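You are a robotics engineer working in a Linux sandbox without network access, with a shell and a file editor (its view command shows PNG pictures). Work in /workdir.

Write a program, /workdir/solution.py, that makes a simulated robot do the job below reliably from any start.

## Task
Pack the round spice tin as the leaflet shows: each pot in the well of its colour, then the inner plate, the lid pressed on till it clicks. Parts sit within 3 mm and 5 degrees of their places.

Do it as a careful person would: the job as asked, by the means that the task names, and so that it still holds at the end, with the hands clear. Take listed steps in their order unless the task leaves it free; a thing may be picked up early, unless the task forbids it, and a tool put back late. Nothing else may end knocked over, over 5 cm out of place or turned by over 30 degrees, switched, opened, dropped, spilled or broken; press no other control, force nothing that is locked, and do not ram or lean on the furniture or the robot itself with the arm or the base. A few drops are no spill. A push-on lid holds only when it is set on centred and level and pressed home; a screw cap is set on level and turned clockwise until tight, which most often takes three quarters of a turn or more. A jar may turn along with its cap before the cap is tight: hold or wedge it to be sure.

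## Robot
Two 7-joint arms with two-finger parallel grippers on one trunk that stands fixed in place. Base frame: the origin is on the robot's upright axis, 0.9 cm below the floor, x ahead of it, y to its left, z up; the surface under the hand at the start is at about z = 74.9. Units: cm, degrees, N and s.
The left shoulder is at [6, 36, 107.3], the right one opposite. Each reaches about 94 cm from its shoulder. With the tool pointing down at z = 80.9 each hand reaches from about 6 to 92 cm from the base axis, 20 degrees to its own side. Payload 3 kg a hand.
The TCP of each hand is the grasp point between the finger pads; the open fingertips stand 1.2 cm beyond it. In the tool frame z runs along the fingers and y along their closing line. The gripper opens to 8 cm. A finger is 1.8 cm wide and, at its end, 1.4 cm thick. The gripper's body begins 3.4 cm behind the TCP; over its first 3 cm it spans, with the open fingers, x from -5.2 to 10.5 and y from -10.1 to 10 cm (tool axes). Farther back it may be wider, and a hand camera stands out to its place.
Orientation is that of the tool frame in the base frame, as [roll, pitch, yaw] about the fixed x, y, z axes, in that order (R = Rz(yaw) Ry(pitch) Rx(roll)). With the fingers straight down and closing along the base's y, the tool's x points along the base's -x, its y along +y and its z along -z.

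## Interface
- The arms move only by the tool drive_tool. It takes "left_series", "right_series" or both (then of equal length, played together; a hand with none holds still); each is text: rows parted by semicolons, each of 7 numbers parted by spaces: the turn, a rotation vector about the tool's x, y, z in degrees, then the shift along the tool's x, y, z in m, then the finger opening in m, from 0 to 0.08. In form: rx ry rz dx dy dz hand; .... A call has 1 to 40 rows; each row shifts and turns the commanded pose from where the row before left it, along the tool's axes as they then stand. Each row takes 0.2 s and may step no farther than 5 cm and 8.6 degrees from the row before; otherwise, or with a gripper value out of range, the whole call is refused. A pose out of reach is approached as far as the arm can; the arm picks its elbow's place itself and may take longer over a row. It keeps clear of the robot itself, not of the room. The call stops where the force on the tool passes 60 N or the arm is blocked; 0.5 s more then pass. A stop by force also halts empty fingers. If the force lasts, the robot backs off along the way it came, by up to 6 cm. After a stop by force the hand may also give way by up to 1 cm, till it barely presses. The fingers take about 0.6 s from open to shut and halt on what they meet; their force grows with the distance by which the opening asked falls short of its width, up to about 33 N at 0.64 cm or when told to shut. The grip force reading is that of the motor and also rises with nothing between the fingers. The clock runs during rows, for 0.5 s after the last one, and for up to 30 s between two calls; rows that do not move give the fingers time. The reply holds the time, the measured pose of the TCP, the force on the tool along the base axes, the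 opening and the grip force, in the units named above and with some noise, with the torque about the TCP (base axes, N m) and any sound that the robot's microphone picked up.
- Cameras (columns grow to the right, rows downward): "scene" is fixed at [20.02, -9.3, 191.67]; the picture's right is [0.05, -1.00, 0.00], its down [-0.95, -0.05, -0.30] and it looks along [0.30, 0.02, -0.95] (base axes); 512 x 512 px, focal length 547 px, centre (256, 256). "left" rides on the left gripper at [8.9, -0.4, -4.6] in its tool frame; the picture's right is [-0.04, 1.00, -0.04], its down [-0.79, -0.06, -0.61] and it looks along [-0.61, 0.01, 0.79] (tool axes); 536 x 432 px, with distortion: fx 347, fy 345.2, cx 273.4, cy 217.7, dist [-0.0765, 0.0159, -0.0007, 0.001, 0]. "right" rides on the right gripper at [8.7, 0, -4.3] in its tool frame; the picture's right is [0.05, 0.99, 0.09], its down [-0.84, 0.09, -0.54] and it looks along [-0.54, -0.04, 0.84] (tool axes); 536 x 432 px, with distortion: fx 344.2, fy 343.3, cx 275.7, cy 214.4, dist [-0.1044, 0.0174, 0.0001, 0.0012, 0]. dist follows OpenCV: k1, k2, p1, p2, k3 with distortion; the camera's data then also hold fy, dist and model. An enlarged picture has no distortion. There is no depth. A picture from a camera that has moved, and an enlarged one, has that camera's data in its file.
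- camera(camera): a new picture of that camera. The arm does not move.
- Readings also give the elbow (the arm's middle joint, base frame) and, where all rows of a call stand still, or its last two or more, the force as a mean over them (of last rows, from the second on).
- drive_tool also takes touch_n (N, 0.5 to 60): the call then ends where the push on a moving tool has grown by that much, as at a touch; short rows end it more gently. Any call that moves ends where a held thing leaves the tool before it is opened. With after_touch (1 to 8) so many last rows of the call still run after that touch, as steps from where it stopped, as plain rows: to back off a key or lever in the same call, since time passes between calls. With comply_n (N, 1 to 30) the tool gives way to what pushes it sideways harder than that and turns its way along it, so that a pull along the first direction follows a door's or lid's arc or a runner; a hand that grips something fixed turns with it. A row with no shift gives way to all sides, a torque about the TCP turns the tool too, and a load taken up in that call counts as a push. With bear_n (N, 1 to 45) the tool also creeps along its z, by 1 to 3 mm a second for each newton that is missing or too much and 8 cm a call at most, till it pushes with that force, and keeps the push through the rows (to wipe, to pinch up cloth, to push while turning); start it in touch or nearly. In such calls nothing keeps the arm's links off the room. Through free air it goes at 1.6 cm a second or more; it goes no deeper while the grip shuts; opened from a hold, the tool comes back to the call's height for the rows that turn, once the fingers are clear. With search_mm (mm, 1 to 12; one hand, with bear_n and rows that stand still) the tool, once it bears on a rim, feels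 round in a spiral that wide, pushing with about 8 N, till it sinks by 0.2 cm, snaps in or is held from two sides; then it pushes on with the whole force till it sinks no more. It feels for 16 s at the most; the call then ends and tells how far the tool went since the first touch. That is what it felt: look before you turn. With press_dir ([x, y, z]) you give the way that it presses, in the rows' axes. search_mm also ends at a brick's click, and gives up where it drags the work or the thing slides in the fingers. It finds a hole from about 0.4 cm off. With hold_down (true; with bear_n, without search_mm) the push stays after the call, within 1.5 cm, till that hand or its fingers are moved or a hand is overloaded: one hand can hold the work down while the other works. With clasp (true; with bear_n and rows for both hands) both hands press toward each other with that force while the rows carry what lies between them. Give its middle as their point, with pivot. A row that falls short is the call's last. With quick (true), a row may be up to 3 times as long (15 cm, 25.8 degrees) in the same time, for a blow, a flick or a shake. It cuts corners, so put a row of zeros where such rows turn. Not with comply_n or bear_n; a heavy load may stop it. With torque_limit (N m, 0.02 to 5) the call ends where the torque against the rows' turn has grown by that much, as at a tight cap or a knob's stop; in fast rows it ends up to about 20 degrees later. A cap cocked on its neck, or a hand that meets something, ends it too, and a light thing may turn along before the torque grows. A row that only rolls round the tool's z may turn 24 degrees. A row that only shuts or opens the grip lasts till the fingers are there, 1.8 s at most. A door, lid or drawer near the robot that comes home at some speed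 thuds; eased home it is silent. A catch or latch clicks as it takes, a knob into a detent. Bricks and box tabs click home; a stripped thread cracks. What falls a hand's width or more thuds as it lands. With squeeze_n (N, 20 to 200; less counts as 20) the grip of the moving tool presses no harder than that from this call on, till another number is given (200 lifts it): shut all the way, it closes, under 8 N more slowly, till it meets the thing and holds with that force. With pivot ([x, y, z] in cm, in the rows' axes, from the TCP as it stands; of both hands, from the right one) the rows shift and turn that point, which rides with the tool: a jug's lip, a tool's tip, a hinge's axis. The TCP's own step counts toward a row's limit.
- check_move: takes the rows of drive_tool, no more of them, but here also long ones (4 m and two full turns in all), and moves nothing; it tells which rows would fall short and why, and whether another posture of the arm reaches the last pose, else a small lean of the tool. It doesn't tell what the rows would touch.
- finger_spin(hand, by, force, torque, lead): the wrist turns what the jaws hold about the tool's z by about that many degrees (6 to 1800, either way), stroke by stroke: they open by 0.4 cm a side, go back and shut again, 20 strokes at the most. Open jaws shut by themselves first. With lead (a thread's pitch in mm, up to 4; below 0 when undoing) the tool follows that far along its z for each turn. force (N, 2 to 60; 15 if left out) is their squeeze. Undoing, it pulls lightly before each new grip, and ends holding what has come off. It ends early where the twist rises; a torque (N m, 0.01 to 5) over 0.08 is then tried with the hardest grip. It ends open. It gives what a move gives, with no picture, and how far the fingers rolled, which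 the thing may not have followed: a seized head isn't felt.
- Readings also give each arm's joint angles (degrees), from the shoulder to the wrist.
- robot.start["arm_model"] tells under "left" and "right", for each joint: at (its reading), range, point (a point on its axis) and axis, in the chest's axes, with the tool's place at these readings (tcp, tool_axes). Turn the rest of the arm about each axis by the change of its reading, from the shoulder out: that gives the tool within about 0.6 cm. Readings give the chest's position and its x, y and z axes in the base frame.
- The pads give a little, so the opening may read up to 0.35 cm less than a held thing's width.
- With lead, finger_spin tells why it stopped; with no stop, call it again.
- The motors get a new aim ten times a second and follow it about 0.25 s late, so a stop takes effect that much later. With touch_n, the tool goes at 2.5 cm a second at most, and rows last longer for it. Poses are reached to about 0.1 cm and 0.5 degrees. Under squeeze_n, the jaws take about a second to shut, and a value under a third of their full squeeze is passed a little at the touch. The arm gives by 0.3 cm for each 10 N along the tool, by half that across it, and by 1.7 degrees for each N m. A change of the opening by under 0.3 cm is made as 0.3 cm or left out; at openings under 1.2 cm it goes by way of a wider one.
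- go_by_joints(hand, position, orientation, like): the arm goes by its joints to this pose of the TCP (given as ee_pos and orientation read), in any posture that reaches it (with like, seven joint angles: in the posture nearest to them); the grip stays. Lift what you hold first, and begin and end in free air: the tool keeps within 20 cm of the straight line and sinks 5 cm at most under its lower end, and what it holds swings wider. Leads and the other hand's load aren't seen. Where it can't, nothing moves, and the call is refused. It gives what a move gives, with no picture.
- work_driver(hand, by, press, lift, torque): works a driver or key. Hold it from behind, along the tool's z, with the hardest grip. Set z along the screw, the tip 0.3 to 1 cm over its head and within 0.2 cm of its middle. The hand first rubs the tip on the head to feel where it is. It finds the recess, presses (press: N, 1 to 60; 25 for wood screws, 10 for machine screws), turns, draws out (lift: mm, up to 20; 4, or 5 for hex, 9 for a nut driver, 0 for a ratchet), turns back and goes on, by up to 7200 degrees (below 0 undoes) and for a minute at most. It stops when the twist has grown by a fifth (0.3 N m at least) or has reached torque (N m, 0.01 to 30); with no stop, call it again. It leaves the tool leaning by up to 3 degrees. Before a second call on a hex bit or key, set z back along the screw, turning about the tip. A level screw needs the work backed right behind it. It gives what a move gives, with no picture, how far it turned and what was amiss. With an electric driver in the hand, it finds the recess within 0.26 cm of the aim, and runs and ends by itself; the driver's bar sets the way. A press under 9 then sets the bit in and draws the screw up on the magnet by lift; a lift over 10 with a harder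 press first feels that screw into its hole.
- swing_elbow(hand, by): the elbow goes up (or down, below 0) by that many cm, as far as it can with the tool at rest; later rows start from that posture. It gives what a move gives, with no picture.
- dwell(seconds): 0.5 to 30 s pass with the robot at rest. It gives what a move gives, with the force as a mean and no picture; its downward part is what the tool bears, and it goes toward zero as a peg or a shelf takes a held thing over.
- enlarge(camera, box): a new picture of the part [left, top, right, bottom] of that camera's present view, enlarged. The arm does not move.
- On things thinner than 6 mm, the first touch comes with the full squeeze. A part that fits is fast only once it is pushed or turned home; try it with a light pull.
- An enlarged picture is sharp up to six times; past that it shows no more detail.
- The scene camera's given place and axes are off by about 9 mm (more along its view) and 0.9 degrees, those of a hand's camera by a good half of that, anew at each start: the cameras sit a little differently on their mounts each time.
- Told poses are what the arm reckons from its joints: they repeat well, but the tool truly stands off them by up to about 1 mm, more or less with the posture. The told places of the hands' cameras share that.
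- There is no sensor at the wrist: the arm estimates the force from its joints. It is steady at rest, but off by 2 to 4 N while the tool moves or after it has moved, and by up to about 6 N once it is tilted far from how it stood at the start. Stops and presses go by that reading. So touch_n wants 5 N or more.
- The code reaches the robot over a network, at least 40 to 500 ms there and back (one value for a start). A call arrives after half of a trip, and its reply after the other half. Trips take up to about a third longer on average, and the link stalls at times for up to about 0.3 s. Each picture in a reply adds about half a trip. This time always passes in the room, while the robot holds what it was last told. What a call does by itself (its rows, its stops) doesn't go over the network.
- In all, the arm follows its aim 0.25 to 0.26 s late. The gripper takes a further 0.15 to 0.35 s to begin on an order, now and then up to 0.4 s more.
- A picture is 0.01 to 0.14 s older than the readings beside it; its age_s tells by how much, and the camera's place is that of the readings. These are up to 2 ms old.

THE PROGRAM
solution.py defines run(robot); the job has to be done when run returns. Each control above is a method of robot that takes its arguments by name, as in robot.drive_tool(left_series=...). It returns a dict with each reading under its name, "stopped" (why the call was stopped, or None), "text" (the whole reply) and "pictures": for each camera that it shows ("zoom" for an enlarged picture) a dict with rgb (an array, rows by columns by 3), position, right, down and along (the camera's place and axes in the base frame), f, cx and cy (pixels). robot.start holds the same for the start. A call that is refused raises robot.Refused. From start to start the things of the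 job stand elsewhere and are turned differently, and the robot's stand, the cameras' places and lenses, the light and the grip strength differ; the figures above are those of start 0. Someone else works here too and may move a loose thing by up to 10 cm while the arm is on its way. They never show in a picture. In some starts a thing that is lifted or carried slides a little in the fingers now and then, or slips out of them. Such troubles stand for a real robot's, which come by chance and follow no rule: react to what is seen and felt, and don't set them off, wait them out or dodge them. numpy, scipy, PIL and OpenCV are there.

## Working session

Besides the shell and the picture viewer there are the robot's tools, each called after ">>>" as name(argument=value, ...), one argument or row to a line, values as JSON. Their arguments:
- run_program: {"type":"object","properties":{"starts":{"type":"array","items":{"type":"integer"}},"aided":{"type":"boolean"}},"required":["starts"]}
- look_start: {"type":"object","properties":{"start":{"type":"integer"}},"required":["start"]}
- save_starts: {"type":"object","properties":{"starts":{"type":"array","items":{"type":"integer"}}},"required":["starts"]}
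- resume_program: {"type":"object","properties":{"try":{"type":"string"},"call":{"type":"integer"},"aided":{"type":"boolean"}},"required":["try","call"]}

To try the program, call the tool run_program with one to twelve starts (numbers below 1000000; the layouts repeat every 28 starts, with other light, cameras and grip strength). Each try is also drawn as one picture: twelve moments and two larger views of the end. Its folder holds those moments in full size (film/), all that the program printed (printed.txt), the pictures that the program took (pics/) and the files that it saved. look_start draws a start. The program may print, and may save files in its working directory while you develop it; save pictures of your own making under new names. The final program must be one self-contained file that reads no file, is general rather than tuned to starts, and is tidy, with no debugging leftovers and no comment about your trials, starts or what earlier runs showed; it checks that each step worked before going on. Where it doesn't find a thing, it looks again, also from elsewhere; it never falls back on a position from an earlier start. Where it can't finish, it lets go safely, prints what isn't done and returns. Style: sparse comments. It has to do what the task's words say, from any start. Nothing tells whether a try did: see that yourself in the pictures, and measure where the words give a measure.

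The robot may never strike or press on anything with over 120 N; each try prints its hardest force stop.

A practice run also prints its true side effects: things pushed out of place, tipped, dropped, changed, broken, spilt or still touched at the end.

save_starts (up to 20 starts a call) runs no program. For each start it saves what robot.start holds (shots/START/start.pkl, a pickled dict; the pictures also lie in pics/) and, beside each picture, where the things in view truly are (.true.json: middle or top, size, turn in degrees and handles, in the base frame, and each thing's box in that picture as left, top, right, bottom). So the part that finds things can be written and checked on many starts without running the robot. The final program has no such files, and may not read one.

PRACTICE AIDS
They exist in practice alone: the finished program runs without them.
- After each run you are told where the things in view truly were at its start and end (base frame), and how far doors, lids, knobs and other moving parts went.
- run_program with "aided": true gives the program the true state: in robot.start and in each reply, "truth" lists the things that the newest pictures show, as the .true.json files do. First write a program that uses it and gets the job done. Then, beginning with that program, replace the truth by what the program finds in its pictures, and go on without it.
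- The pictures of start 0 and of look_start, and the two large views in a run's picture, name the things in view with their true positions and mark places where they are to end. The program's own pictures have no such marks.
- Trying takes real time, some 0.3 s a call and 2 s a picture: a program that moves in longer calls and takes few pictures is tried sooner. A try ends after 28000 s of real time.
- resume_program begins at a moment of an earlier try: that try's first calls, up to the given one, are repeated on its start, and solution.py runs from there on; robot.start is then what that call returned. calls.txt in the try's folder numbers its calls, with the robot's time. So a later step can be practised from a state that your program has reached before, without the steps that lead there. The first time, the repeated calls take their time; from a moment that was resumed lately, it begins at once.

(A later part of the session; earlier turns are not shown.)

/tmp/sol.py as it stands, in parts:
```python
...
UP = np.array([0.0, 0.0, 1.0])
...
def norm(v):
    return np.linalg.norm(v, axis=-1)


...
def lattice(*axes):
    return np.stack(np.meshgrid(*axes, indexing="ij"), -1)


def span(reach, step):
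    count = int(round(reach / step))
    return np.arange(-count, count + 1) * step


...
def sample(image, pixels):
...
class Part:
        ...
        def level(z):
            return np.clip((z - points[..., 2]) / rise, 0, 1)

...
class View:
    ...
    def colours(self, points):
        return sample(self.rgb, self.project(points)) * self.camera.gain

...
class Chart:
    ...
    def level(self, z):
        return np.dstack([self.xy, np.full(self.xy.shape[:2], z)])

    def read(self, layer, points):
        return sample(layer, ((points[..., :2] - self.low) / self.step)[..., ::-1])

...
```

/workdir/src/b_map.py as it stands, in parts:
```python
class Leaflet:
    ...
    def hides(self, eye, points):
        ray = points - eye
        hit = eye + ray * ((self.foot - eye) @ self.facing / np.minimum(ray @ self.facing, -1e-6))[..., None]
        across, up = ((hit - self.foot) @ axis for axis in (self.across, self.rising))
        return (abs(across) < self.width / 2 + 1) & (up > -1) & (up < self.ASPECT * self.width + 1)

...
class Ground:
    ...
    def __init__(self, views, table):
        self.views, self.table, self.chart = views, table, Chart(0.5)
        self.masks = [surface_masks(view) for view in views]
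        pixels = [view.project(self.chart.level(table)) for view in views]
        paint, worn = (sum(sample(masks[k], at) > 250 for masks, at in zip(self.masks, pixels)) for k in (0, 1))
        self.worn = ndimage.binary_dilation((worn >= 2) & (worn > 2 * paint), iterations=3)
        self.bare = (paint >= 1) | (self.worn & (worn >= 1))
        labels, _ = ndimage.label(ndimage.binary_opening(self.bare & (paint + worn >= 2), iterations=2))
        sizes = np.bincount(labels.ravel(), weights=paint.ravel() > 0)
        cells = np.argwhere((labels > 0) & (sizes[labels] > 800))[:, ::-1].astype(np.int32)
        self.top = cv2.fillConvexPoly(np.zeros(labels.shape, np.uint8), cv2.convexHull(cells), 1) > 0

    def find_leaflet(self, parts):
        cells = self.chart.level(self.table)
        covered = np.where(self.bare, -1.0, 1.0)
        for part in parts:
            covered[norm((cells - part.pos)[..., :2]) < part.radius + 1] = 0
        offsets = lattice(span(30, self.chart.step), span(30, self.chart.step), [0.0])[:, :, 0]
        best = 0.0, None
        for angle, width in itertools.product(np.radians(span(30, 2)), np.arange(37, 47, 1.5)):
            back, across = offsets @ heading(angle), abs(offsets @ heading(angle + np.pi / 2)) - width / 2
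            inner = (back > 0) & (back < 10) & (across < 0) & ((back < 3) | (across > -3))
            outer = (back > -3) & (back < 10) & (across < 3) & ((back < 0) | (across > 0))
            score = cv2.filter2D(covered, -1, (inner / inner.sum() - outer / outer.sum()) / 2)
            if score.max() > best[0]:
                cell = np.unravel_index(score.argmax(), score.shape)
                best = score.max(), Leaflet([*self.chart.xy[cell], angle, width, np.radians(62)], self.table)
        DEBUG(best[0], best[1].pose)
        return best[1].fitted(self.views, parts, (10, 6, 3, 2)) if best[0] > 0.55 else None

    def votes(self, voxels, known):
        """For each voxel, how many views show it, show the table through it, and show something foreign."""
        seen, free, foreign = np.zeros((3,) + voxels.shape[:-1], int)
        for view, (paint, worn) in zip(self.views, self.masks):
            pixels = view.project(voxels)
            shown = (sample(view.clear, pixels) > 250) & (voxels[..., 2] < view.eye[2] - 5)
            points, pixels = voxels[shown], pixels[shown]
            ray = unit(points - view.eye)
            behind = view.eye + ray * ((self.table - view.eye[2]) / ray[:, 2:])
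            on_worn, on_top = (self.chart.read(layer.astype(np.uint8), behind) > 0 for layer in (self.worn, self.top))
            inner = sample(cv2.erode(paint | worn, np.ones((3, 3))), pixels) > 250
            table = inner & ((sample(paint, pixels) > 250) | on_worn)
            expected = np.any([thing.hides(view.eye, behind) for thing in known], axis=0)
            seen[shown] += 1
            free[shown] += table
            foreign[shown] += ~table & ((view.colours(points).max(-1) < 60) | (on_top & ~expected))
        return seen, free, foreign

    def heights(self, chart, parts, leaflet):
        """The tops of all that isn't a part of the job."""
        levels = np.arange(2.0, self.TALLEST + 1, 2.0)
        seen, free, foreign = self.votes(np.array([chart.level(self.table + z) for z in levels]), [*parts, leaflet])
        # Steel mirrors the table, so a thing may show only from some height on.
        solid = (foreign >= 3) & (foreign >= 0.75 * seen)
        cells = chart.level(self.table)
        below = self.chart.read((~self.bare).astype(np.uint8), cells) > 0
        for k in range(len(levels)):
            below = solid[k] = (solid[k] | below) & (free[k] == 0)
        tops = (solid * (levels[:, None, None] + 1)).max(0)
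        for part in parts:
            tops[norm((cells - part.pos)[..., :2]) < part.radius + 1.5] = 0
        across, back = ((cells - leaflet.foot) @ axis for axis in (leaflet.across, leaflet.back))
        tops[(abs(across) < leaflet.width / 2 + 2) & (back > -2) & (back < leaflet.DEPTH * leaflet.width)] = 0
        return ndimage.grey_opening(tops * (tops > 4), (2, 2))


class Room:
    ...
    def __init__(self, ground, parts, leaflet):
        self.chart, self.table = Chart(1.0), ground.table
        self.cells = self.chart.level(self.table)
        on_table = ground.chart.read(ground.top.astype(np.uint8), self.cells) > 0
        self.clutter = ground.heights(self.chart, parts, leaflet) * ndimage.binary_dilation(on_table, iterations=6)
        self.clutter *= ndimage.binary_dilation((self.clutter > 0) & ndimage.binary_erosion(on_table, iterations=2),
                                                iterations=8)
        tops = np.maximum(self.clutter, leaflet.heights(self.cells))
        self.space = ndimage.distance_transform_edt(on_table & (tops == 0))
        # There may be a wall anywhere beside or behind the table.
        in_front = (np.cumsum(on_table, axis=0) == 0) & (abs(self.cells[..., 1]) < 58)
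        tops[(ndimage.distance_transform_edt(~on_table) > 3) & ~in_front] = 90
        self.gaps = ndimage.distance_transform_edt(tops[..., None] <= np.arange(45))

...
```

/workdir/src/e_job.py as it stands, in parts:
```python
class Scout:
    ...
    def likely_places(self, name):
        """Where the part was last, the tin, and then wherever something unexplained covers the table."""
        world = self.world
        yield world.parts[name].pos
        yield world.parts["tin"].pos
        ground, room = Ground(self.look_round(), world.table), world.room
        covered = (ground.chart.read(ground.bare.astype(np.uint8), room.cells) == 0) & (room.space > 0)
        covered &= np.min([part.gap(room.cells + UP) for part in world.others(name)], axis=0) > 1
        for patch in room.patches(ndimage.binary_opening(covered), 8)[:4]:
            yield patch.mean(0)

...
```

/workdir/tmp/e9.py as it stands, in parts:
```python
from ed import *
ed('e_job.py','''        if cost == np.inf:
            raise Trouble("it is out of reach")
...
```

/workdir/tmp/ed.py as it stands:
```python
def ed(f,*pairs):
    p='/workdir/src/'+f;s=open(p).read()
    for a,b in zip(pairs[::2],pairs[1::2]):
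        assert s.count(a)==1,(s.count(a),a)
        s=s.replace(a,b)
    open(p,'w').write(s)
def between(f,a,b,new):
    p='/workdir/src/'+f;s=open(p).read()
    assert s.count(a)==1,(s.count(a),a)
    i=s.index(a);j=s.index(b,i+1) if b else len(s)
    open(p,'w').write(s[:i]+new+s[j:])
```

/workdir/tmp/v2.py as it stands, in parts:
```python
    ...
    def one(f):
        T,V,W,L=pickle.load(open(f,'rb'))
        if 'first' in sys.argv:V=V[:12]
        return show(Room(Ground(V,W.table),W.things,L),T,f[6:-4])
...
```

View /workdir/tmp/g.png

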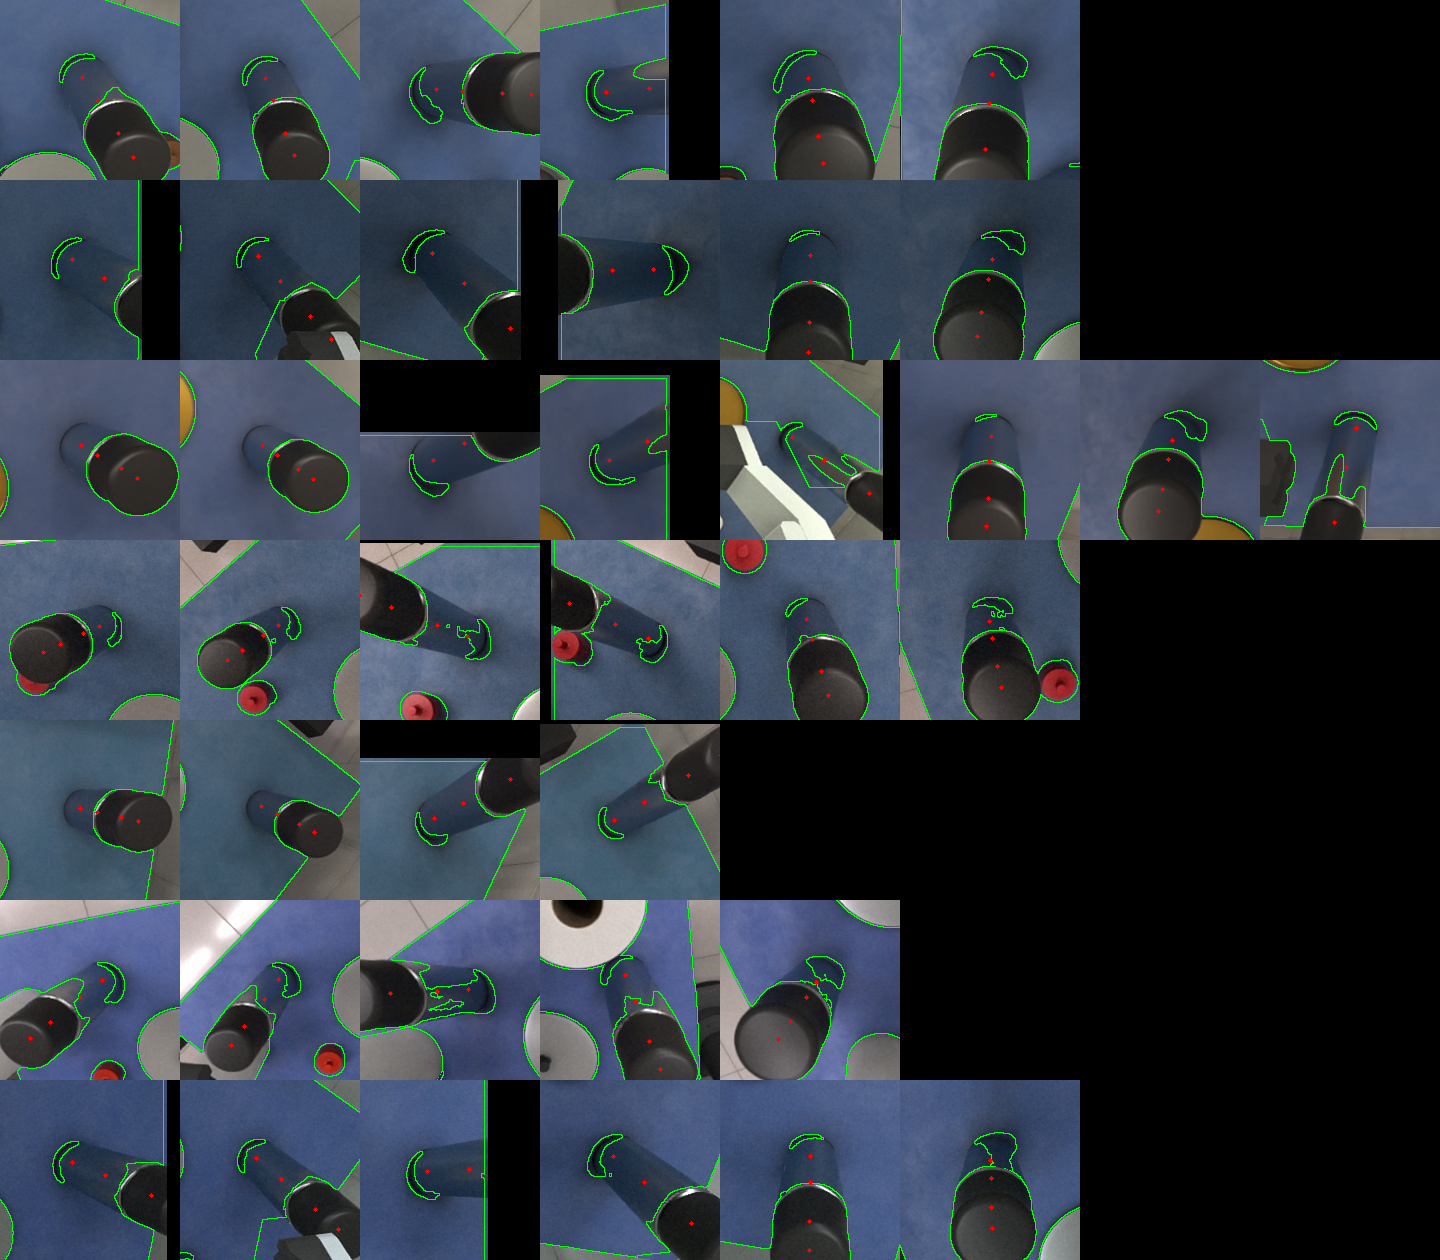

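```bash
cd /workdir/tmp; cp -r ../src ../tmp/src_016; cat > e.py <<'E'
from ed import *
ed('b_map.py',
'''        self.worn = ndimage.binary_dilation((worn >= 2) & (worn > 2 * paint), iterations=3)
''','''        # Unlike a thing of the same colour, a worn patch lies in the same place in all views.
        patches, _ = ndimage.label(worn)
        disputed, compared = (np.bincount(patches.ravel(), layer.ravel()) for layer in (paint > 0, paint + worn > 1))
        flat = (disputed < 0.2 * compared)[patches]
        self.worn = ndimage.binary_dilation(flat & (worn >= 2) & (worn > 2 * paint), iterations=3)
''',
'''        """For each voxel, how many views show it, show the table through it, and show something foreign."""
        seen, free, foreign = np.zeros((3,) + voxels.shape[:-1], int)''',
'''        """For each voxel, how many views show it, the table through it, a foreign thing, or else a dark one."""
        seen, free, foreign, dark = np.zeros((4,) + voxels.shape[:-1], int)''',
'''            expected = np.any([thing.hides(view.eye, behind) for thing in known], axis=0)
''','''            due = on_top & ~np.any([thing.hides(view.eye, behind) for thing in known], axis=0)
''',
'''            foreign[shown] += ~table & ((view.colours(points).max(-1) < 60) | (on_top & ~expected))
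        return seen, free, foreign''',
'''            foreign[shown] += ~table & due
            dark[shown] += ~table & ~due & (view.colours(points).max(-1) < 60)
        return seen, free, foreign, dark''')
between('b_map.py','''        levels = np.arange(2.0, self.TALLEST''','''        across, back = ((cells - leaflet.foot)''',
'''        levels, cells = np.arange(0.0, self.TALLEST + 1, 2.0), chart.level(self.table)
        seen, free, foreign, dark = self.votes(np.array([cells + z * UP for z in levels]), [*parts, leaflet])
        apart = np.min([norm((cells - part.pos)[..., :2]) - part.radius for part in parts], axis=0)
        inside = self.holds(ndimage.binary_erosion(self.top, iterations=4), cells)
        # Steel mirrors the table, so all that shows of a thing may be its top and a shadow at its foot.
        footed = ndimage.binary_dilation((foreign[0] > 0) & inside & (apart > 3), norm(lattice(*[span(9, 1)] * 2)) < 9)
        solid = footed & (foreign + dark >= np.maximum(0.75 * seen, 3))
        below = self.holds(~self.bare, cells)
        for k in range(len(levels)):
            below = solid[k] = (solid[k] | below) & (free[k] == 0)
        tops = (solid * (levels[:, None, None] + 1)).max(0) * (apart > 1.5)
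''')
ed('b_map.py','''    def find_leaflet(self''','''    def holds(self, mask, points):
        return self.chart.read(mask.astype(np.uint8), points) > 0

    def find_leaflet(self''',
'''            on_worn, on_top = (self.chart.read(layer.astype(np.uint8), behind) > 0 for layer in (self.worn, self.top))
''','',
'''| on_worn)''','''| self.holds(self.worn, behind))''',
'''due = on_top &''','''due = self.holds(self.top, behind) &''',
'''ground.chart.read(ground.top.astype(np.uint8), self.cells) > 0''','ground.holds(ground.top, self.cells)')
ed('e_job.py','(ground.chart.read(ground.bare.astype(np.uint8), room.cells) == 0)','~ground.holds(ground.bare, room.cells)')
E
python3 e.py; python3 v2.py | sort
```

```text
012_start1 phantom 605 washing 22: 29/29 | steel t 9: 29/0
012_start10 phantom 68 water b 27: 29/23 | oil bot 25: 29/25
012_start12 phantom 238 oil bot 25: 29/25
012_start6 phantom 1140 kitchen 23: 29/27 | pepper  18: 21/18
012_start9 phantom 664 
013_start11 phantom 236 vacuum  26: 29/27 | pepper  18: 19/17
013_start13 phantom 224 kulfi m 10: 13/11 | kitchen 23: 29/29
013_start2 phantom 115 vacuum  26: 29/27
013_start4 phantom 217 kitchen 23: 29/27
014_start20 phantom 312 
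014_start21 phantom 1182 pepper  18: 19/17 | kitchen 23: 29/29
014_start22 phantom 634 
014_start23 phantom 121 vacuum  26: 29/29 | steel t 9: 15/11
014_start24 phantom 450 steel t 9: 15/13
014_start25 phantom 255 steel t 9: 21/13 | kitchen 23: 29/25
014_start26 phantom 269 oil bot 25: 29/29 | kitchen 23: 29/29
014_start27 phantom 257 oil bot 25: 29/26
015_start28 phantom 537 vacuum  26: 29/27
015_start30 phantom 835 vacuum  26: 29/27
015_start32 phantom 283 kitchen 23: 29/29
015_start33 phantom 492 pepper  18: 19/17
017_start42 phantom 66 vacuum  26: 29/27 | water b 27: 29/27 | steel t 9: 23/13
017_start43 phantom 375 water b 27: 29/29
017_start44 phantom 1102 vacuum  26: 29/29 | oil bot 25: 29/29
017_start45 phantom 2112 steel t 9: 13/11 | kulfi m 9: 11/11
017_start46 phantom 401 kulfi m 9: 13/11 | pepper  18: 19/17
017_start47 phantom 398 
017_start48 phantom 288 
017_start49 phantom 1257 kitchen 23: 29/29 | pepper  18: 19/17
017_start50 phantom 323 vacuum  26: 29/29 | kitchen 23: 29/29
017_start51 phantom 746 vacuum  26: 29/29 | steel t 9: 15/13
```

View /workdir/tmp/g.png

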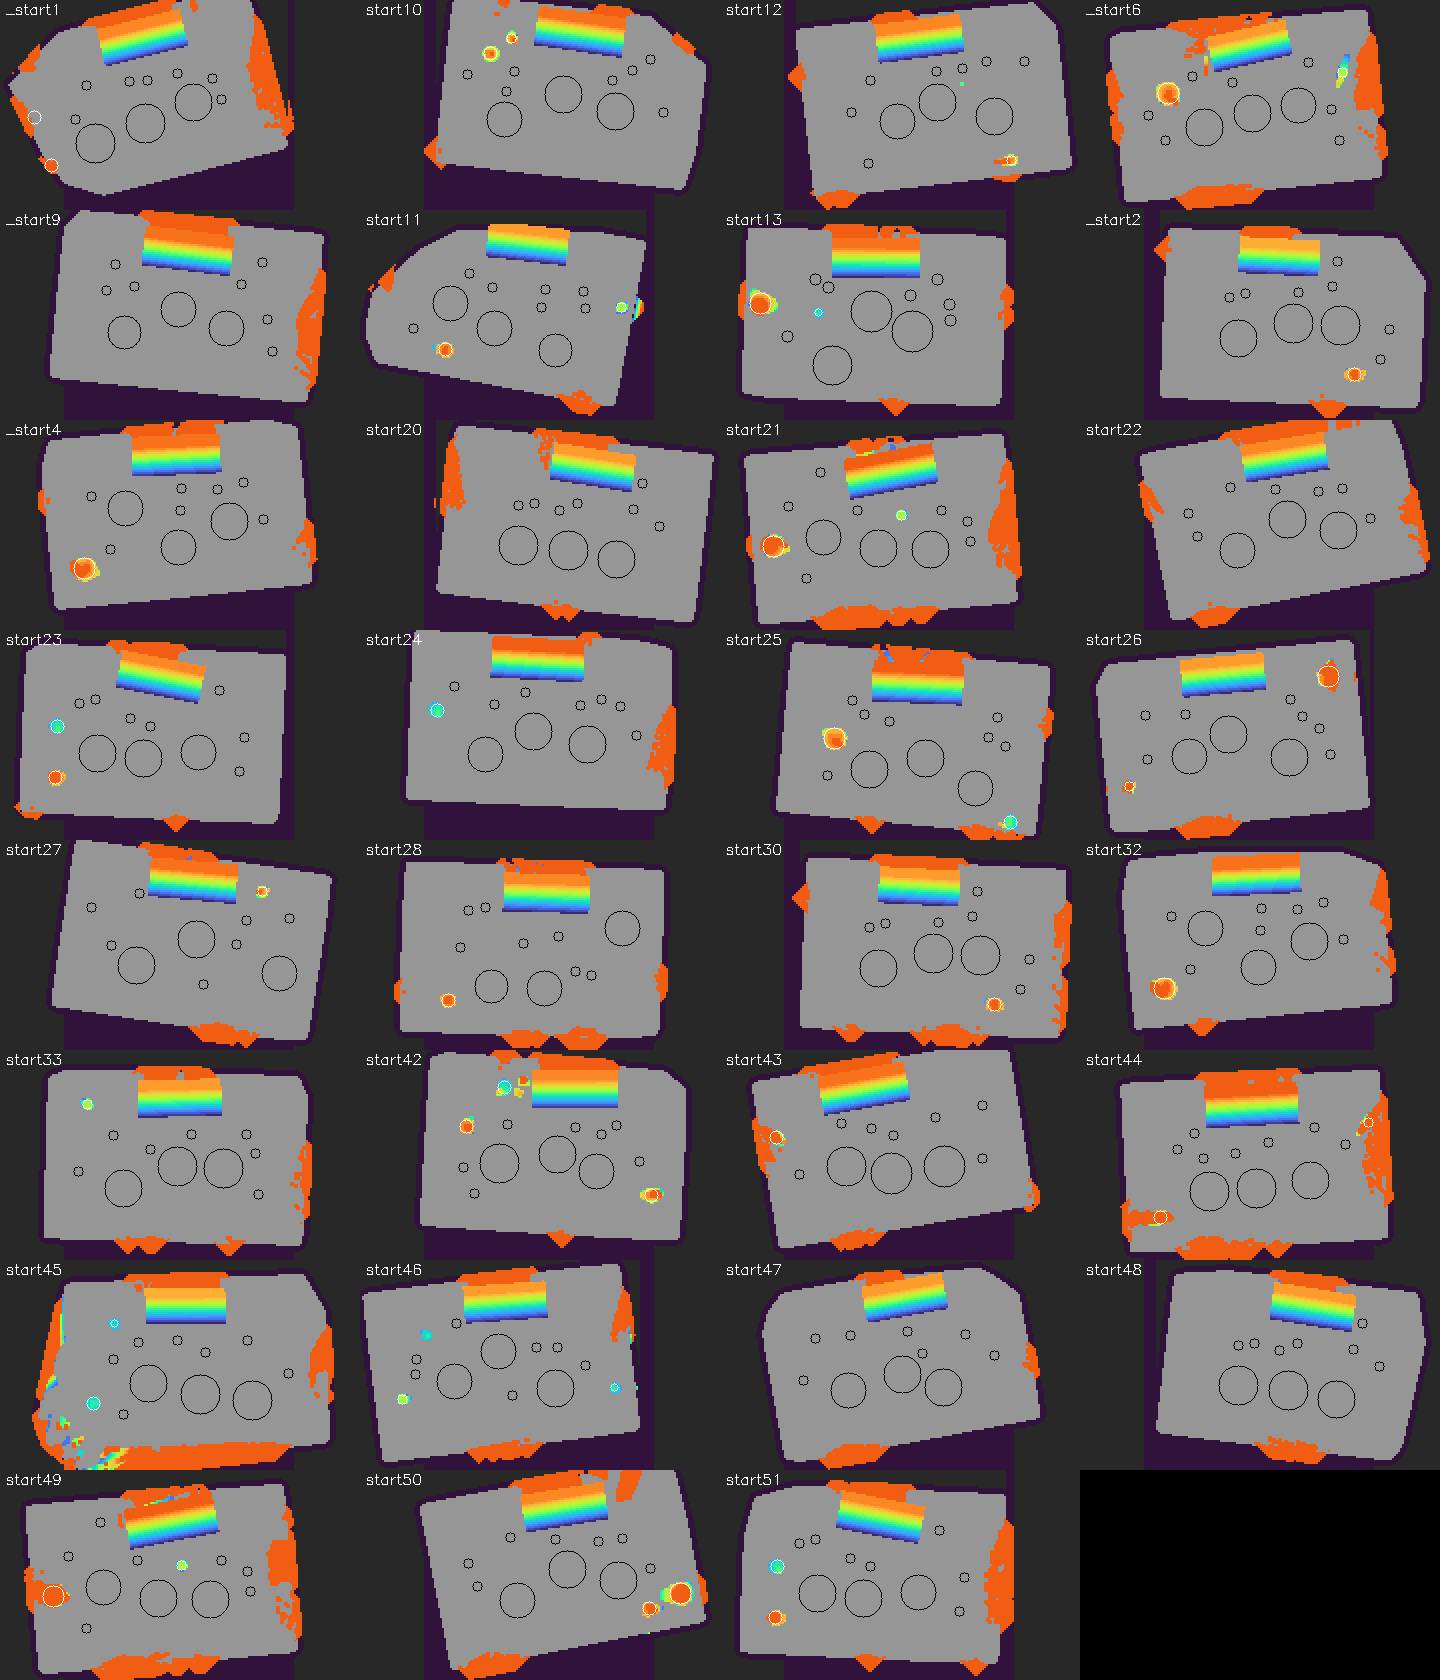

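```bash
cd /workdir/tmp; cat > e.py <<'E'
from ed import *
ed('b_map.py','shown = (sample(view.clear, pixels) > 250) & (voxels','shown = (sample(cv2.erode(view.clear, np.ones((3, 3))), pixels) > 250) & (voxels')
E
python3 e.py; python3 v2.py | sort | cut -c1-110
```

```text
012_start1 phantom 89 washing 22: 29/29 | steel t 9: 29/0
012_start10 phantom 0 water b 27: 29/23 | oil bot 25: 29/25
012_start12 phantom 19 oil bot 25: 29/25
012_start6 phantom 403 kitchen 23: 29/27 | pepper  18: 21/18
012_start9 phantom 54 
013_start11 phantom 84 vacuum  26: 29/27 | pepper  18: 19/17
013_start13 phantom 26 kulfi m 10: 13/11 | kitchen 23: 29/29
013_start2 phantom 109 vacuum  26: 29/27
013_start4 phantom 0 kitchen 23: 29/27
014_start20 phantom 0 
014_start21 phantom 158 pepper  18: 19/17 | kitchen 23: 29/29
014_start22 phantom 115 
014_start23 phantom 0 vacuum  26: 29/29 | steel t 9: 15/11
014_start24 phantom 241 steel t 9: 15/13
014_start25 phantom 56 steel t 9: 21/13 | kitchen 23: 29/25
014_start26 phantom 3 oil bot 25: 29/29 | kitchen 23: 29/29
014_start27 phantom 0 oil bot 25: 29/26
015_start28 phantom 209 vacuum  26: 29/27
015_start30 phantom 383 vacuum  26: 29/27
015_start32 phantom 79 kitchen 23: 29/29
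015_start33 phantom 0 pepper  18: 19/17
017_start42 phantom 0 vacuum  26: 29/27 | water b 27: 29/27 | steel t 9: 23/13
017_start43 phantom 118 water b 27: 29/29
017_start44 phantom 333 vacuum  26: 29/29 | oil bot 25: 29/29
017_start45 phantom 1883 steel t 9: 13/11 | kulfi m 9: 11/11
017_start46 phantom 28 kulfi m 9: 13/11 | pepper  18: 19/17
017_start47 phantom 36 
017_start48 phantom 0 
017_start49 phantom 225 kitchen 23: 29/29 | pepper  18: 19/17
017_start50 phantom 31 vacuum  26: 29/29 | kitchen 23: 29/29
017_start51 phantom 132 vacuum  26: 29/29 | steel t 9: 15/13
```

View /workdir/tmp/g.png

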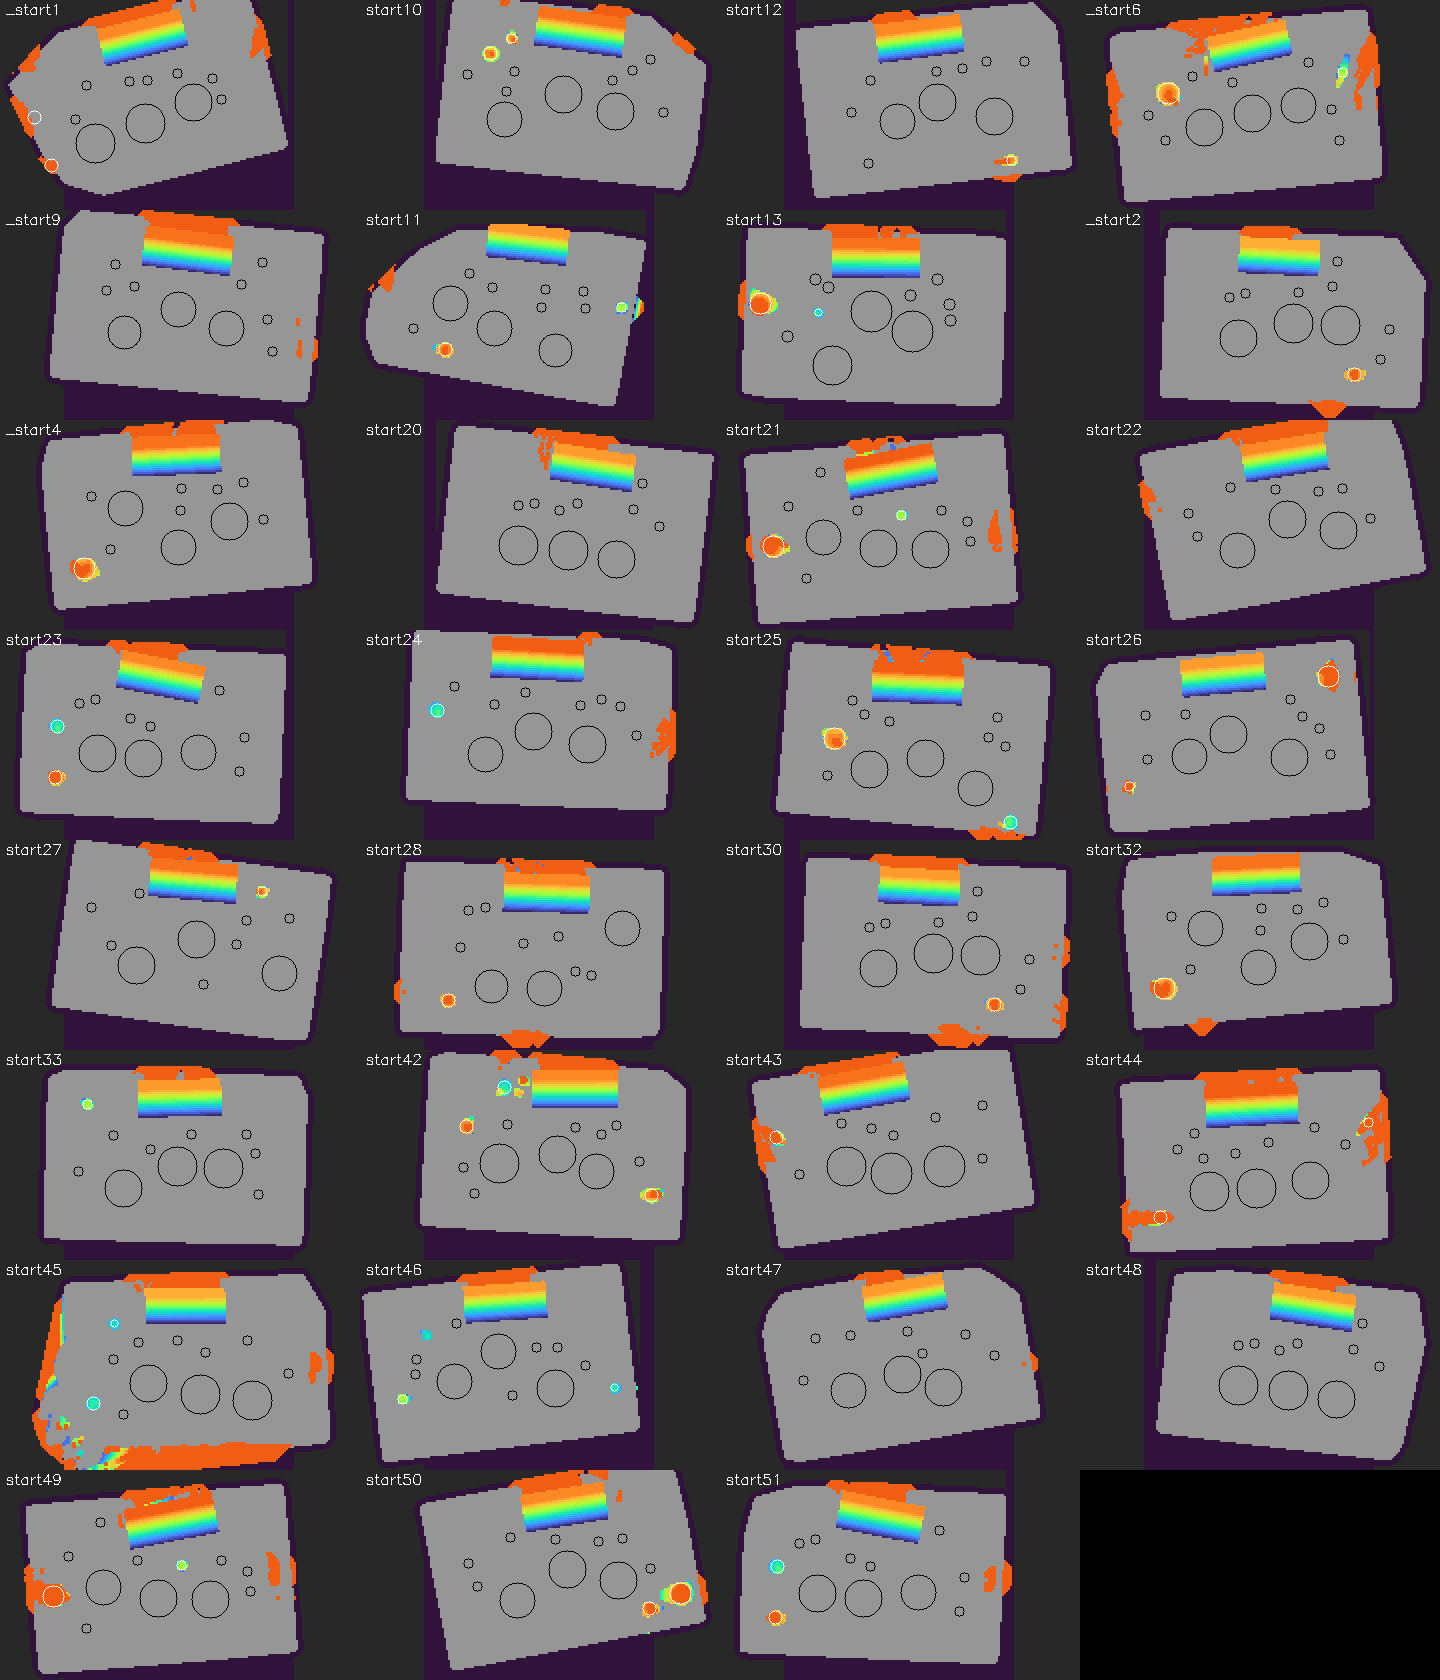

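```bash
cd /workdir; cat src/a_core.py
```

```text
"""Packs the spice tin: pots in the leaflet's order, then the inner plate, then the lid.

Lengths are in cm, in the base frame. Parts are described for a tin of radius 10;
the common scale, the table's height and the cameras' mounts are measured on the spot.
"""
import contextlib
import itertools
import re
from collections import namedtuple

import cv2
import numpy as np
from scipy import ndimage
from scipy.optimize import least_squares, linear_sum_assignment
from scipy.spatial.distance import cdist
from scipy.spatial.transform import Rotation, Slerp

UP = np.array([0.0, 0.0, 1.0])
SIDES = {"left": 1, "right": -1}
FINGERTIP, PALM = 1.2, 3.4

# A ring is a circular edge: radius, height, and the half on which a camera above sees it.
# A drum is a solid piece: inner and outer radius, bottom and top.
FAR, ALL, NEAR = -1, 0, 1
Shape = namedtuple("Shape", "radius top face knob height seat rings drums")
POT = Shape(2.8, 3.56, 3.6, 0.75, 5.3, 0.6,
            ((2.8, 3.56, FAR), (2.8, 2.92, NEAR), (2.66, 0.2, NEAR), (0.75, 5.27, FAR)),
            ((0, 2.68, 0, 2.92), (0, 2.8, 2.92, 3.6), (0, 0.75, 3.6, 5.3)))
PLATE = Shape(9.5, 1.0, 0.4, 0.9, 2.1, 6.2,
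              ((9.48, 1.0, FAR), (9.48, 0.18, NEAR), (0.85, 2.05, FAR)),
              ((0, 9.5, 0, 0.4), (9.2, 9.5, 0.4, 1.0), (0, 0.9, 0.4, 2.1)))
LID = Shape(10.05, 1.0, 1.0, 1.2, 3.2, 8.0,
            ((10.07, 0.94, FAR), (10.07, 0.85, NEAR), (1.16, 3.13, FAR)),
            ((0, 10.05, 0, 1.0), (0, 1.2, 1.0, 3.2)))
TIN = Shape(10.0, 8.7, 8.7, 0.0, 8.7, 0.0,
            ((10.01, 8.7, FAR), (10.01, 8.55, NEAR), (9.73, 8.7, FAR), (9.68, 8.72, NEAR)),
            ((0, 10.0, 0, 0.6), (9.7, 10.0, 0.6, 8.75), (9.2, 9.7, 5.8, 6.2)))
WELL_PITCH, WELL_RADIUS, WELL_TOP = 6.23, 3.05, 2.0
LEDGE_RADIUS = 9.2
WELLS = np.array([[0, 0, 0]] + [[WELL_PITCH * np.cos(a), WELL_PITCH * np.sin(a), 0]
                                for a in np.radians(range(0, 360, 60))])
COLOURS = {"red": (142, 34, 30), "pink": (178, 102, 131), "yellow": (163, 129, 20),
           "green": (46, 104, 48), "brown": (88, 56, 36), "white": (172, 172, 172),
           "black": (33, 33, 33)}


class Trouble(Exception):
    """A step did not work out."""


def norm(v):
    return np.linalg.norm(v, axis=-1)


def unit(v):
    return v / (norm(v)[..., None] + 1e-12)


def wrap(angle):
    return (angle + np.pi) % (2 * np.pi) - np.pi


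def bearing(v):
    return np.arctan2(v[..., 1], v[..., 0])


def turn(vector):
    return cv2.Rodrigues(np.asarray(vector, float))[0]


def turn_vector(matrix):
    return Rotation.from_matrix(matrix).as_rotvec()


def tilting(axis):
    """The shortest turn from upright to this axis, as a vector."""
    return unit(np.cross(UP, axis)) * np.arccos(np.clip(axis[2], -1, 1))


def heading(angle):
    return np.stack([np.cos(angle), np.sin(angle), np.zeros_like(angle, float)], -1)


def around(count):
    return heading(np.linspace(0, 2 * np.pi, count, endpoint=False))


def lattice(*axes):
    return np.stack(np.meshgrid(*axes, indexing="ij"), -1)


def span(reach, step):
    count = int(round(reach / step))
    return np.arange(-count, count + 1) * step


def at_height(point, z):
    return np.array([point[0], point[1], z], float)


def sample(image, pixels):
    flat = pixels.reshape(-1, 2).astype(np.float32)
    count = len(flat)
    width = min(max(count, 1), 4096)
    block = np.zeros((count // width + 1, width, 2), np.float32)
    block.reshape(-1, 2)[:count] = flat
    out = cv2.remap(image, block, None, cv2.INTER_LINEAR, borderMode=cv2.BORDER_REPLICATE)
    return out.reshape(-1, *image.shape[2:])[:count].reshape(pixels.shape[:-1] + image.shape[2:])


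class Part:
    """A round part; pos is the middle of its underside."""

    def __init__(self, name, shape, pos, scale, spin=(0.0, 0.0, 0.0)):
        self.name, self.shape, self.scale = name, shape, scale
        self.pos, self.spin = np.array(pos, float), np.array(spin, float)

    def moved(self, pos, spin=None):
        return Part(self.name, self.shape, pos, self.scale, self.spin if spin is None else spin)

    @property
    def radius(self):
        return self.shape.radius * self.scale

    @property
    def axis(self):
        return turn(self.spin)[:, 2]

    @property
    def tilt(self):
        return np.degrees(np.arccos(np.clip(self.axis[2], -1, 1)))

    @property
    def tipped(self):
        return self.shape == POT and self.tilt > 30

    def place(self, local):
        return self.pos + self.scale * np.asarray(local) @ turn(self.spin).T

    def local(self, points):
        return (points - self.pos) @ turn(self.spin) / self.scale

    @property
    def bottom(self):
        """The height of its lowest point."""
        slant = np.sqrt(max(1 - self.axis[2] ** 2, 0))
        return min(self.place(z * UP)[2] - radius * self.scale * slant
                   for _, radius, *ends in self.shape.drums for z in ends)

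    def swung(self, vector):
        """Turned about its knob."""
        knob = (self.shape.height - 0.6) * UP
        turned = self.moved(self.pos, turn_vector(turn(vector) @ turn(self.spin)))
        return turned.moved(self.pos + self.place(knob) - turned.place(knob))

    def gap(self, points, exact=False):
        """The points' distance from the cylinder round the part, or from the part itself."""
        local = self.local(points)
        out, z = norm(local[..., :2]), local[..., 2]
        drums = self.shape.drums if exact else [(0, self.shape.radius, 0, self.shape.height)]
        return self.scale * np.min([np.hypot(out - np.clip(out, inner, outer), z - np.clip(z, low, high))
                                    for inner, outer, low, high in drums], axis=0)

    def rims(self):
        return self.place(np.vstack([radius * around(int(14 * radius)) + z * UP
                                     for inner, outer, low, high in self.shape.drums
                                     for radius in (inner, outer) for z in (low, high)]))

    def skin(self):
        """Points spread densely over a part that is made of full drums."""
        rings = [(radius, z) for _, radius, low, high in self.shape.drums for z in np.arange(low, high, 0.2)]
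        rings += [(out, z) for _, radius, *ends in self.shape.drums for z in ends for out in np.arange(radius, 0, -0.2)]
        return self.place(np.vstack([radius * around(int(30 * radius)) + z * UP for radius, z in rings]))

    def hides(self, eye, points):
        """Which of the points lie behind this part as seen from eye."""
        eye, points = self.local(eye), self.local(points)
        ray = eye - points
        rise = np.where(abs(ray[..., 2]) < 1e-6, 1e-6, ray[..., 2])
        nearest = -(points[..., :2] * ray[..., :2]).sum(-1) / ((ray[..., :2] ** 2).sum(-1) + 1e-9)

        def level(z):
            return np.clip((z - points[..., 2]) / rise, 0, 1)

        def off_axis(t):
            return norm(points[..., :2] + t[..., None] * ray[..., :2])

        def meets(radius, top):
            low, high = np.minimum(level(0), level(top)), np.maximum(level(0), level(top))
            return (high > low) & (off_axis(np.clip(nearest, low, high)) < radius + 0.15)

        solid = meets(self.shape.radius, self.shape.top)
        if self.shape != TIN:
            return solid | meets(self.shape.knob, self.shape.height)
        walled = (off_axis(level(TIN.top)) > 9.55) | (
            (off_axis(level(PLATE.seat)) > LEDGE_RADIUS - 0.15) & (points[..., 2] < PLATE.seat - 0.3))
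        return np.where(norm(points[..., :2]) < 9.7, walled, solid)

    def outline(self, view, others=(), wells=True):
        """Local points and tangents of the edges that this view should show, and their share of all."""
        points, tangents = contour(self.shape, self.local(view.eye), wells)
        placed = self.place(points)
        keep = view.shows(placed, [p for p in others if p.name != self.name])
        if self.shape == TIN:
            keep &= (points[:, 2] > WELL_TOP + 1) | ~self.hides(view.eye, placed)
        return points[keep], tangents[keep], keep.mean()


def contour(shape, eye, wells=False):
    """Points and tangents of a shape's edges as seen from eye, all in the shape's frame."""
    rings = [(np.zeros(3), *ring) for ring in shape.rings]
    if shape == TIN and wells:
        rings += [(middle, WELL_RADIUS, WELL_TOP, ALL) for middle in WELLS]
    points, tangents = [], []
    for middle, radius, z, side in rings:
        if eye[2] < z:
            side = NEAR if z > min(ring[2] for ring in rings) else ALL
        out = around(int(30 * radius ** 0.7))
        out = out[(out @ (eye - middle) - radius) * side >= 0]
        points.append(middle + radius * out + z * UP)
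        tangents.append(np.cross(UP, out))
    aside = norm(eye[:2])
    for (_, radius, low, high), side in itertools.product(shape.drums, (-1, 1)):
        if radius < min(aside, 3):
            levels = np.arange(high - 0.2, low + 0.2, -0.25 * norm(eye) / aside)
            points.append(radius * heading(bearing(eye) + side * np.arccos(radius / aside)) + levels[:, None] * UP)
            tangents.append(np.tile(UP, (len(levels), 1)))
    points, tangents = np.vstack(points), np.vstack(tangents)
    behind = (points[:, 2] > shape.face) & ((points[:, 2] - shape.face) * aside < (shape.face - eye[2]) * shape.radius)
    return points[~behind], tangents[~behind]


class Camera:
    """What is learnt about a camera: its mount's error (shift, turn) and its colour cast."""

    def __init__(self):
        self.mount = np.zeros(6)
        self.gain = np.ones(3, np.float32)


class View:
    def __init__(self, picture, camera, tool=None):
        self.camera, self.tool = camera, tool
        self.rgb = picture["rgb"].astype(np.float32)
        self.told_eye = np.array(picture["position"], float)
        u, _, v = np.linalg.svd(np.array([picture["right"], picture["down"], picture["along"]], float))
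        self.told_axes = u @ v
        self.focal = np.array([picture["f"], picture.get("fy", picture["f"])])
        self.centre = np.array([picture["cx"], picture["cy"]]) - 0.5
        self.dist = np.array(picture.get("dist", np.zeros(5)), float)
        self.fields = {}
        self.mask_fingers()

    def mask_fingers(self, margin=0.25):
        self.clear = np.zeros(self.rgb.shape[:2], np.uint8)
        self.clear[3:-3, 3:-3] = 255
        if self.tool is None:
            return
        pos, axes, opening = self.tool
        for side, (low, high, thick) in itertools.product((-1, 1), ((-1, FINGERTIP, 1.5), (-3.4, -1, 3.2))):
            box = lattice([-1 - margin, 1 + margin], side * (opening / 2 + np.array([-margin, thick + margin])),
                          [low, high + margin]).reshape(-1, 3)
            corners = np.clip(self.project(pos + box @ axes.T), -3000, 3000).astype(np.int32)
            cv2.fillConvexPoly(self.clear, cv2.convexHull(corners), 0)

    @property
    def eye(self):
        return self.told_eye + self.camera.mount[:3] @ self.told_axes

    def project(self, points, mount=None):
        mount = self.camera.mount if mount is None else mount
        q = (points - self.told_eye - mount[:3] @ self.told_axes) @ (turn(mount[3:]) @ self.told_axes).T
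        depth = np.maximum(q[..., 2], 1e-2)
        x, y = q[..., 0] / depth, q[..., 1] / depth
        k1, k2, p1, p2, k3 = self.dist
        r2 = np.minimum(x * x + y * y, 2.2)
        gain = 1 + r2 * (k1 + r2 * (k2 + r2 * k3)) + 2 * np.clip(p1 * y + p2 * x, -0.01, 0.01)
        return np.stack([x * gain + p2 * r2, y * gain + p1 * r2], -1) * self.focal + self.centre

    def pixel_size(self, point):
        return norm(point - self.eye) / self.focal[0]

    def shows(self, points, parts=()):
        seen = sample(self.clear, self.project(points)) > 250
        for part in parts:
            seen &= ~part.hides(self.eye, points)
        return seen

    def colours(self, points):
        return sample(self.rgb, self.project(points)) * self.camera.gain

    def field(self, blur):
        if blur not in self.fields:
            self.fields[blur] = edge_field(self.rgb, blur) * (self.clear[..., None] > 0)
        return self.fields[blur]

    def normals(self, points, tangents):
        along = self.project(points + 0.01 * tangents) - self.project(points)
        return unit(along[:, ::-1] * [-1, 1])

    def agreement(self, points, normals, blur=0.8):
        """From -1 to 1: how clearly an edge with the given normal runs through each point."""
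        doubled = np.stack([normals[:, 0] ** 2 - normals[:, 1] ** 2, 2 * normals.prod(1)], -1)
        return (sample(self.field(blur), self.project(points)) * doubled).sum(-1)

    def edges(self, points, normals, reach):
        """The nearest clear edge across each point, in pixels, and whether there is one."""
        steps = span(reach + 2, 0.25)
        start = self.project(points)
        line = start[:, None] + steps[:, None] * normals[:, None]
        beside = (normals[:, ::-1] * [-1, 1])[:, None]
        profile = sum(sample(self.rgb, line + k * beside) for k in (-1.2, 0, 1.2)) / 3
        slope = 4 * norm(ndimage.gaussian_filter1d(profile, 2.4, axis=1, order=1, mode="nearest"))
        peak = (slope == ndimage.maximum_filter1d(slope, 7, axis=1)) & (abs(steps) <= reach)
        merit = slope * peak * np.exp(-(steps / reach) ** 2)
        row, best = np.arange(len(start)), np.clip(merit.argmax(1), 1, len(steps) - 2)
        before, here, after = (slope[row, best + k] for k in (-1, 0, 1))
        shift = steps[best] + 0.25 * np.clip((after - before) / (2 * (2 * here - before - after) + 1e-6), -1, 1)
        found = start + shift[:, None] * normals
        return found, peak[row, best] & (here > 3.5) & (sample(self.clear, found) > 250)


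def edge_field(rgb, blur):
    """Edge direction as (cos 2a, sin 2a), fading out where the contrast is low."""
    image = cv2.GaussianBlur(np.sqrt(rgb + 10), (0, 0), blur)
    gx, gy = (cv2.Sobel(image, -1, *order, scale=(blur + 0.5) / 8) for order in ((1, 0), (0, 1)))
    xx, yy, xy = (cv2.transform(a, np.ones((1, 3))) for a in (gx * gx, gy * gy, gx * gy))
    return np.stack([xx - yy, 2 * xy], -1) / (xx + yy + 0.09)[..., None]


def match(view, part, reach, others=(), rise=0.0, wells=True):
    """Slides the part's outline over the picture; gives the best place and its score."""
    local, tangents, _ = part.outline(view, others, wells)
    if len(local) < 12:
        return part, 0.0
    stride = 1 + len(local) // 220
    points = part.place(local[::stride])
    normals = view.normals(points, tangents[::stride] @ turn(part.spin).T)
    pixel = view.pixel_size(points.mean(0))
    blur = 0.8 if pixel > 0.08 else 1.6
    step = 1.2 * blur * pixel
    shifts = lattice(span(reach, step), span(reach, step), span(rise, 2 * step)).reshape(-1, 3)
    scores = view.agreement(points + shifts[:, None], normals, blur).mean(1)
    return part.moved(part.pos + shifts[scores.argmax()]), scores.max()


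def trace(view, part, reach, others=(), wells=True):
    """Pairs outline points with picture edges: local points, pixels, normals, number sought."""
    local, tangents, _ = part.outline(view, others, wells)
    if not len(local):
        return local, np.zeros((0, 2)), np.zeros((0, 2)), 0
    points = part.place(local)
    normals = view.normals(points, tangents @ turn(part.spin).T)
    pixels, found = view.edges(points, normals, reach)
    return local[found], pixels[found], normals[found], len(local)


def refine(views, part, freedom, others=(), frame=np.eye(3), reaches=(4, 2.5, 1.5)):
    """Fits the pose to the edges; gives it with the share of the outline that lies on edges.

    freedom: about how far the part may shift (cm) along the frame's axes and turn (rad) about them.
    """
    freedom = np.array(freedom, float)
    free = freedom > 0

    def posed(x):
        change = np.zeros(6)
        change[free] = x * freedom[free]
        return part.moved(part.pos + frame @ change[:3]).swung(frame @ change[3:])

    def misfit(x):
        trial = posed(x)
        return np.concatenate([((view.project(trial.place(local)) - pixels) * normals).sum(1)
                               for view, (local, pixels, normals, _) in zip(views, traces)] + [0.5 * x])

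    x = np.zeros(free.sum())
    for reach in reaches:
        traces = [trace(view, posed(x), reach, others) for view in views]
        x = least_squares(misfit, x, loss="soft_l1", f_scale=0.3, xtol=1e-4, ftol=1e-5).x
    sought = sum(t[3] for t in traces)
    return posed(x), (abs(misfit(x)[:-len(x)]) < 0.9).sum() / max(sought, 20)
```

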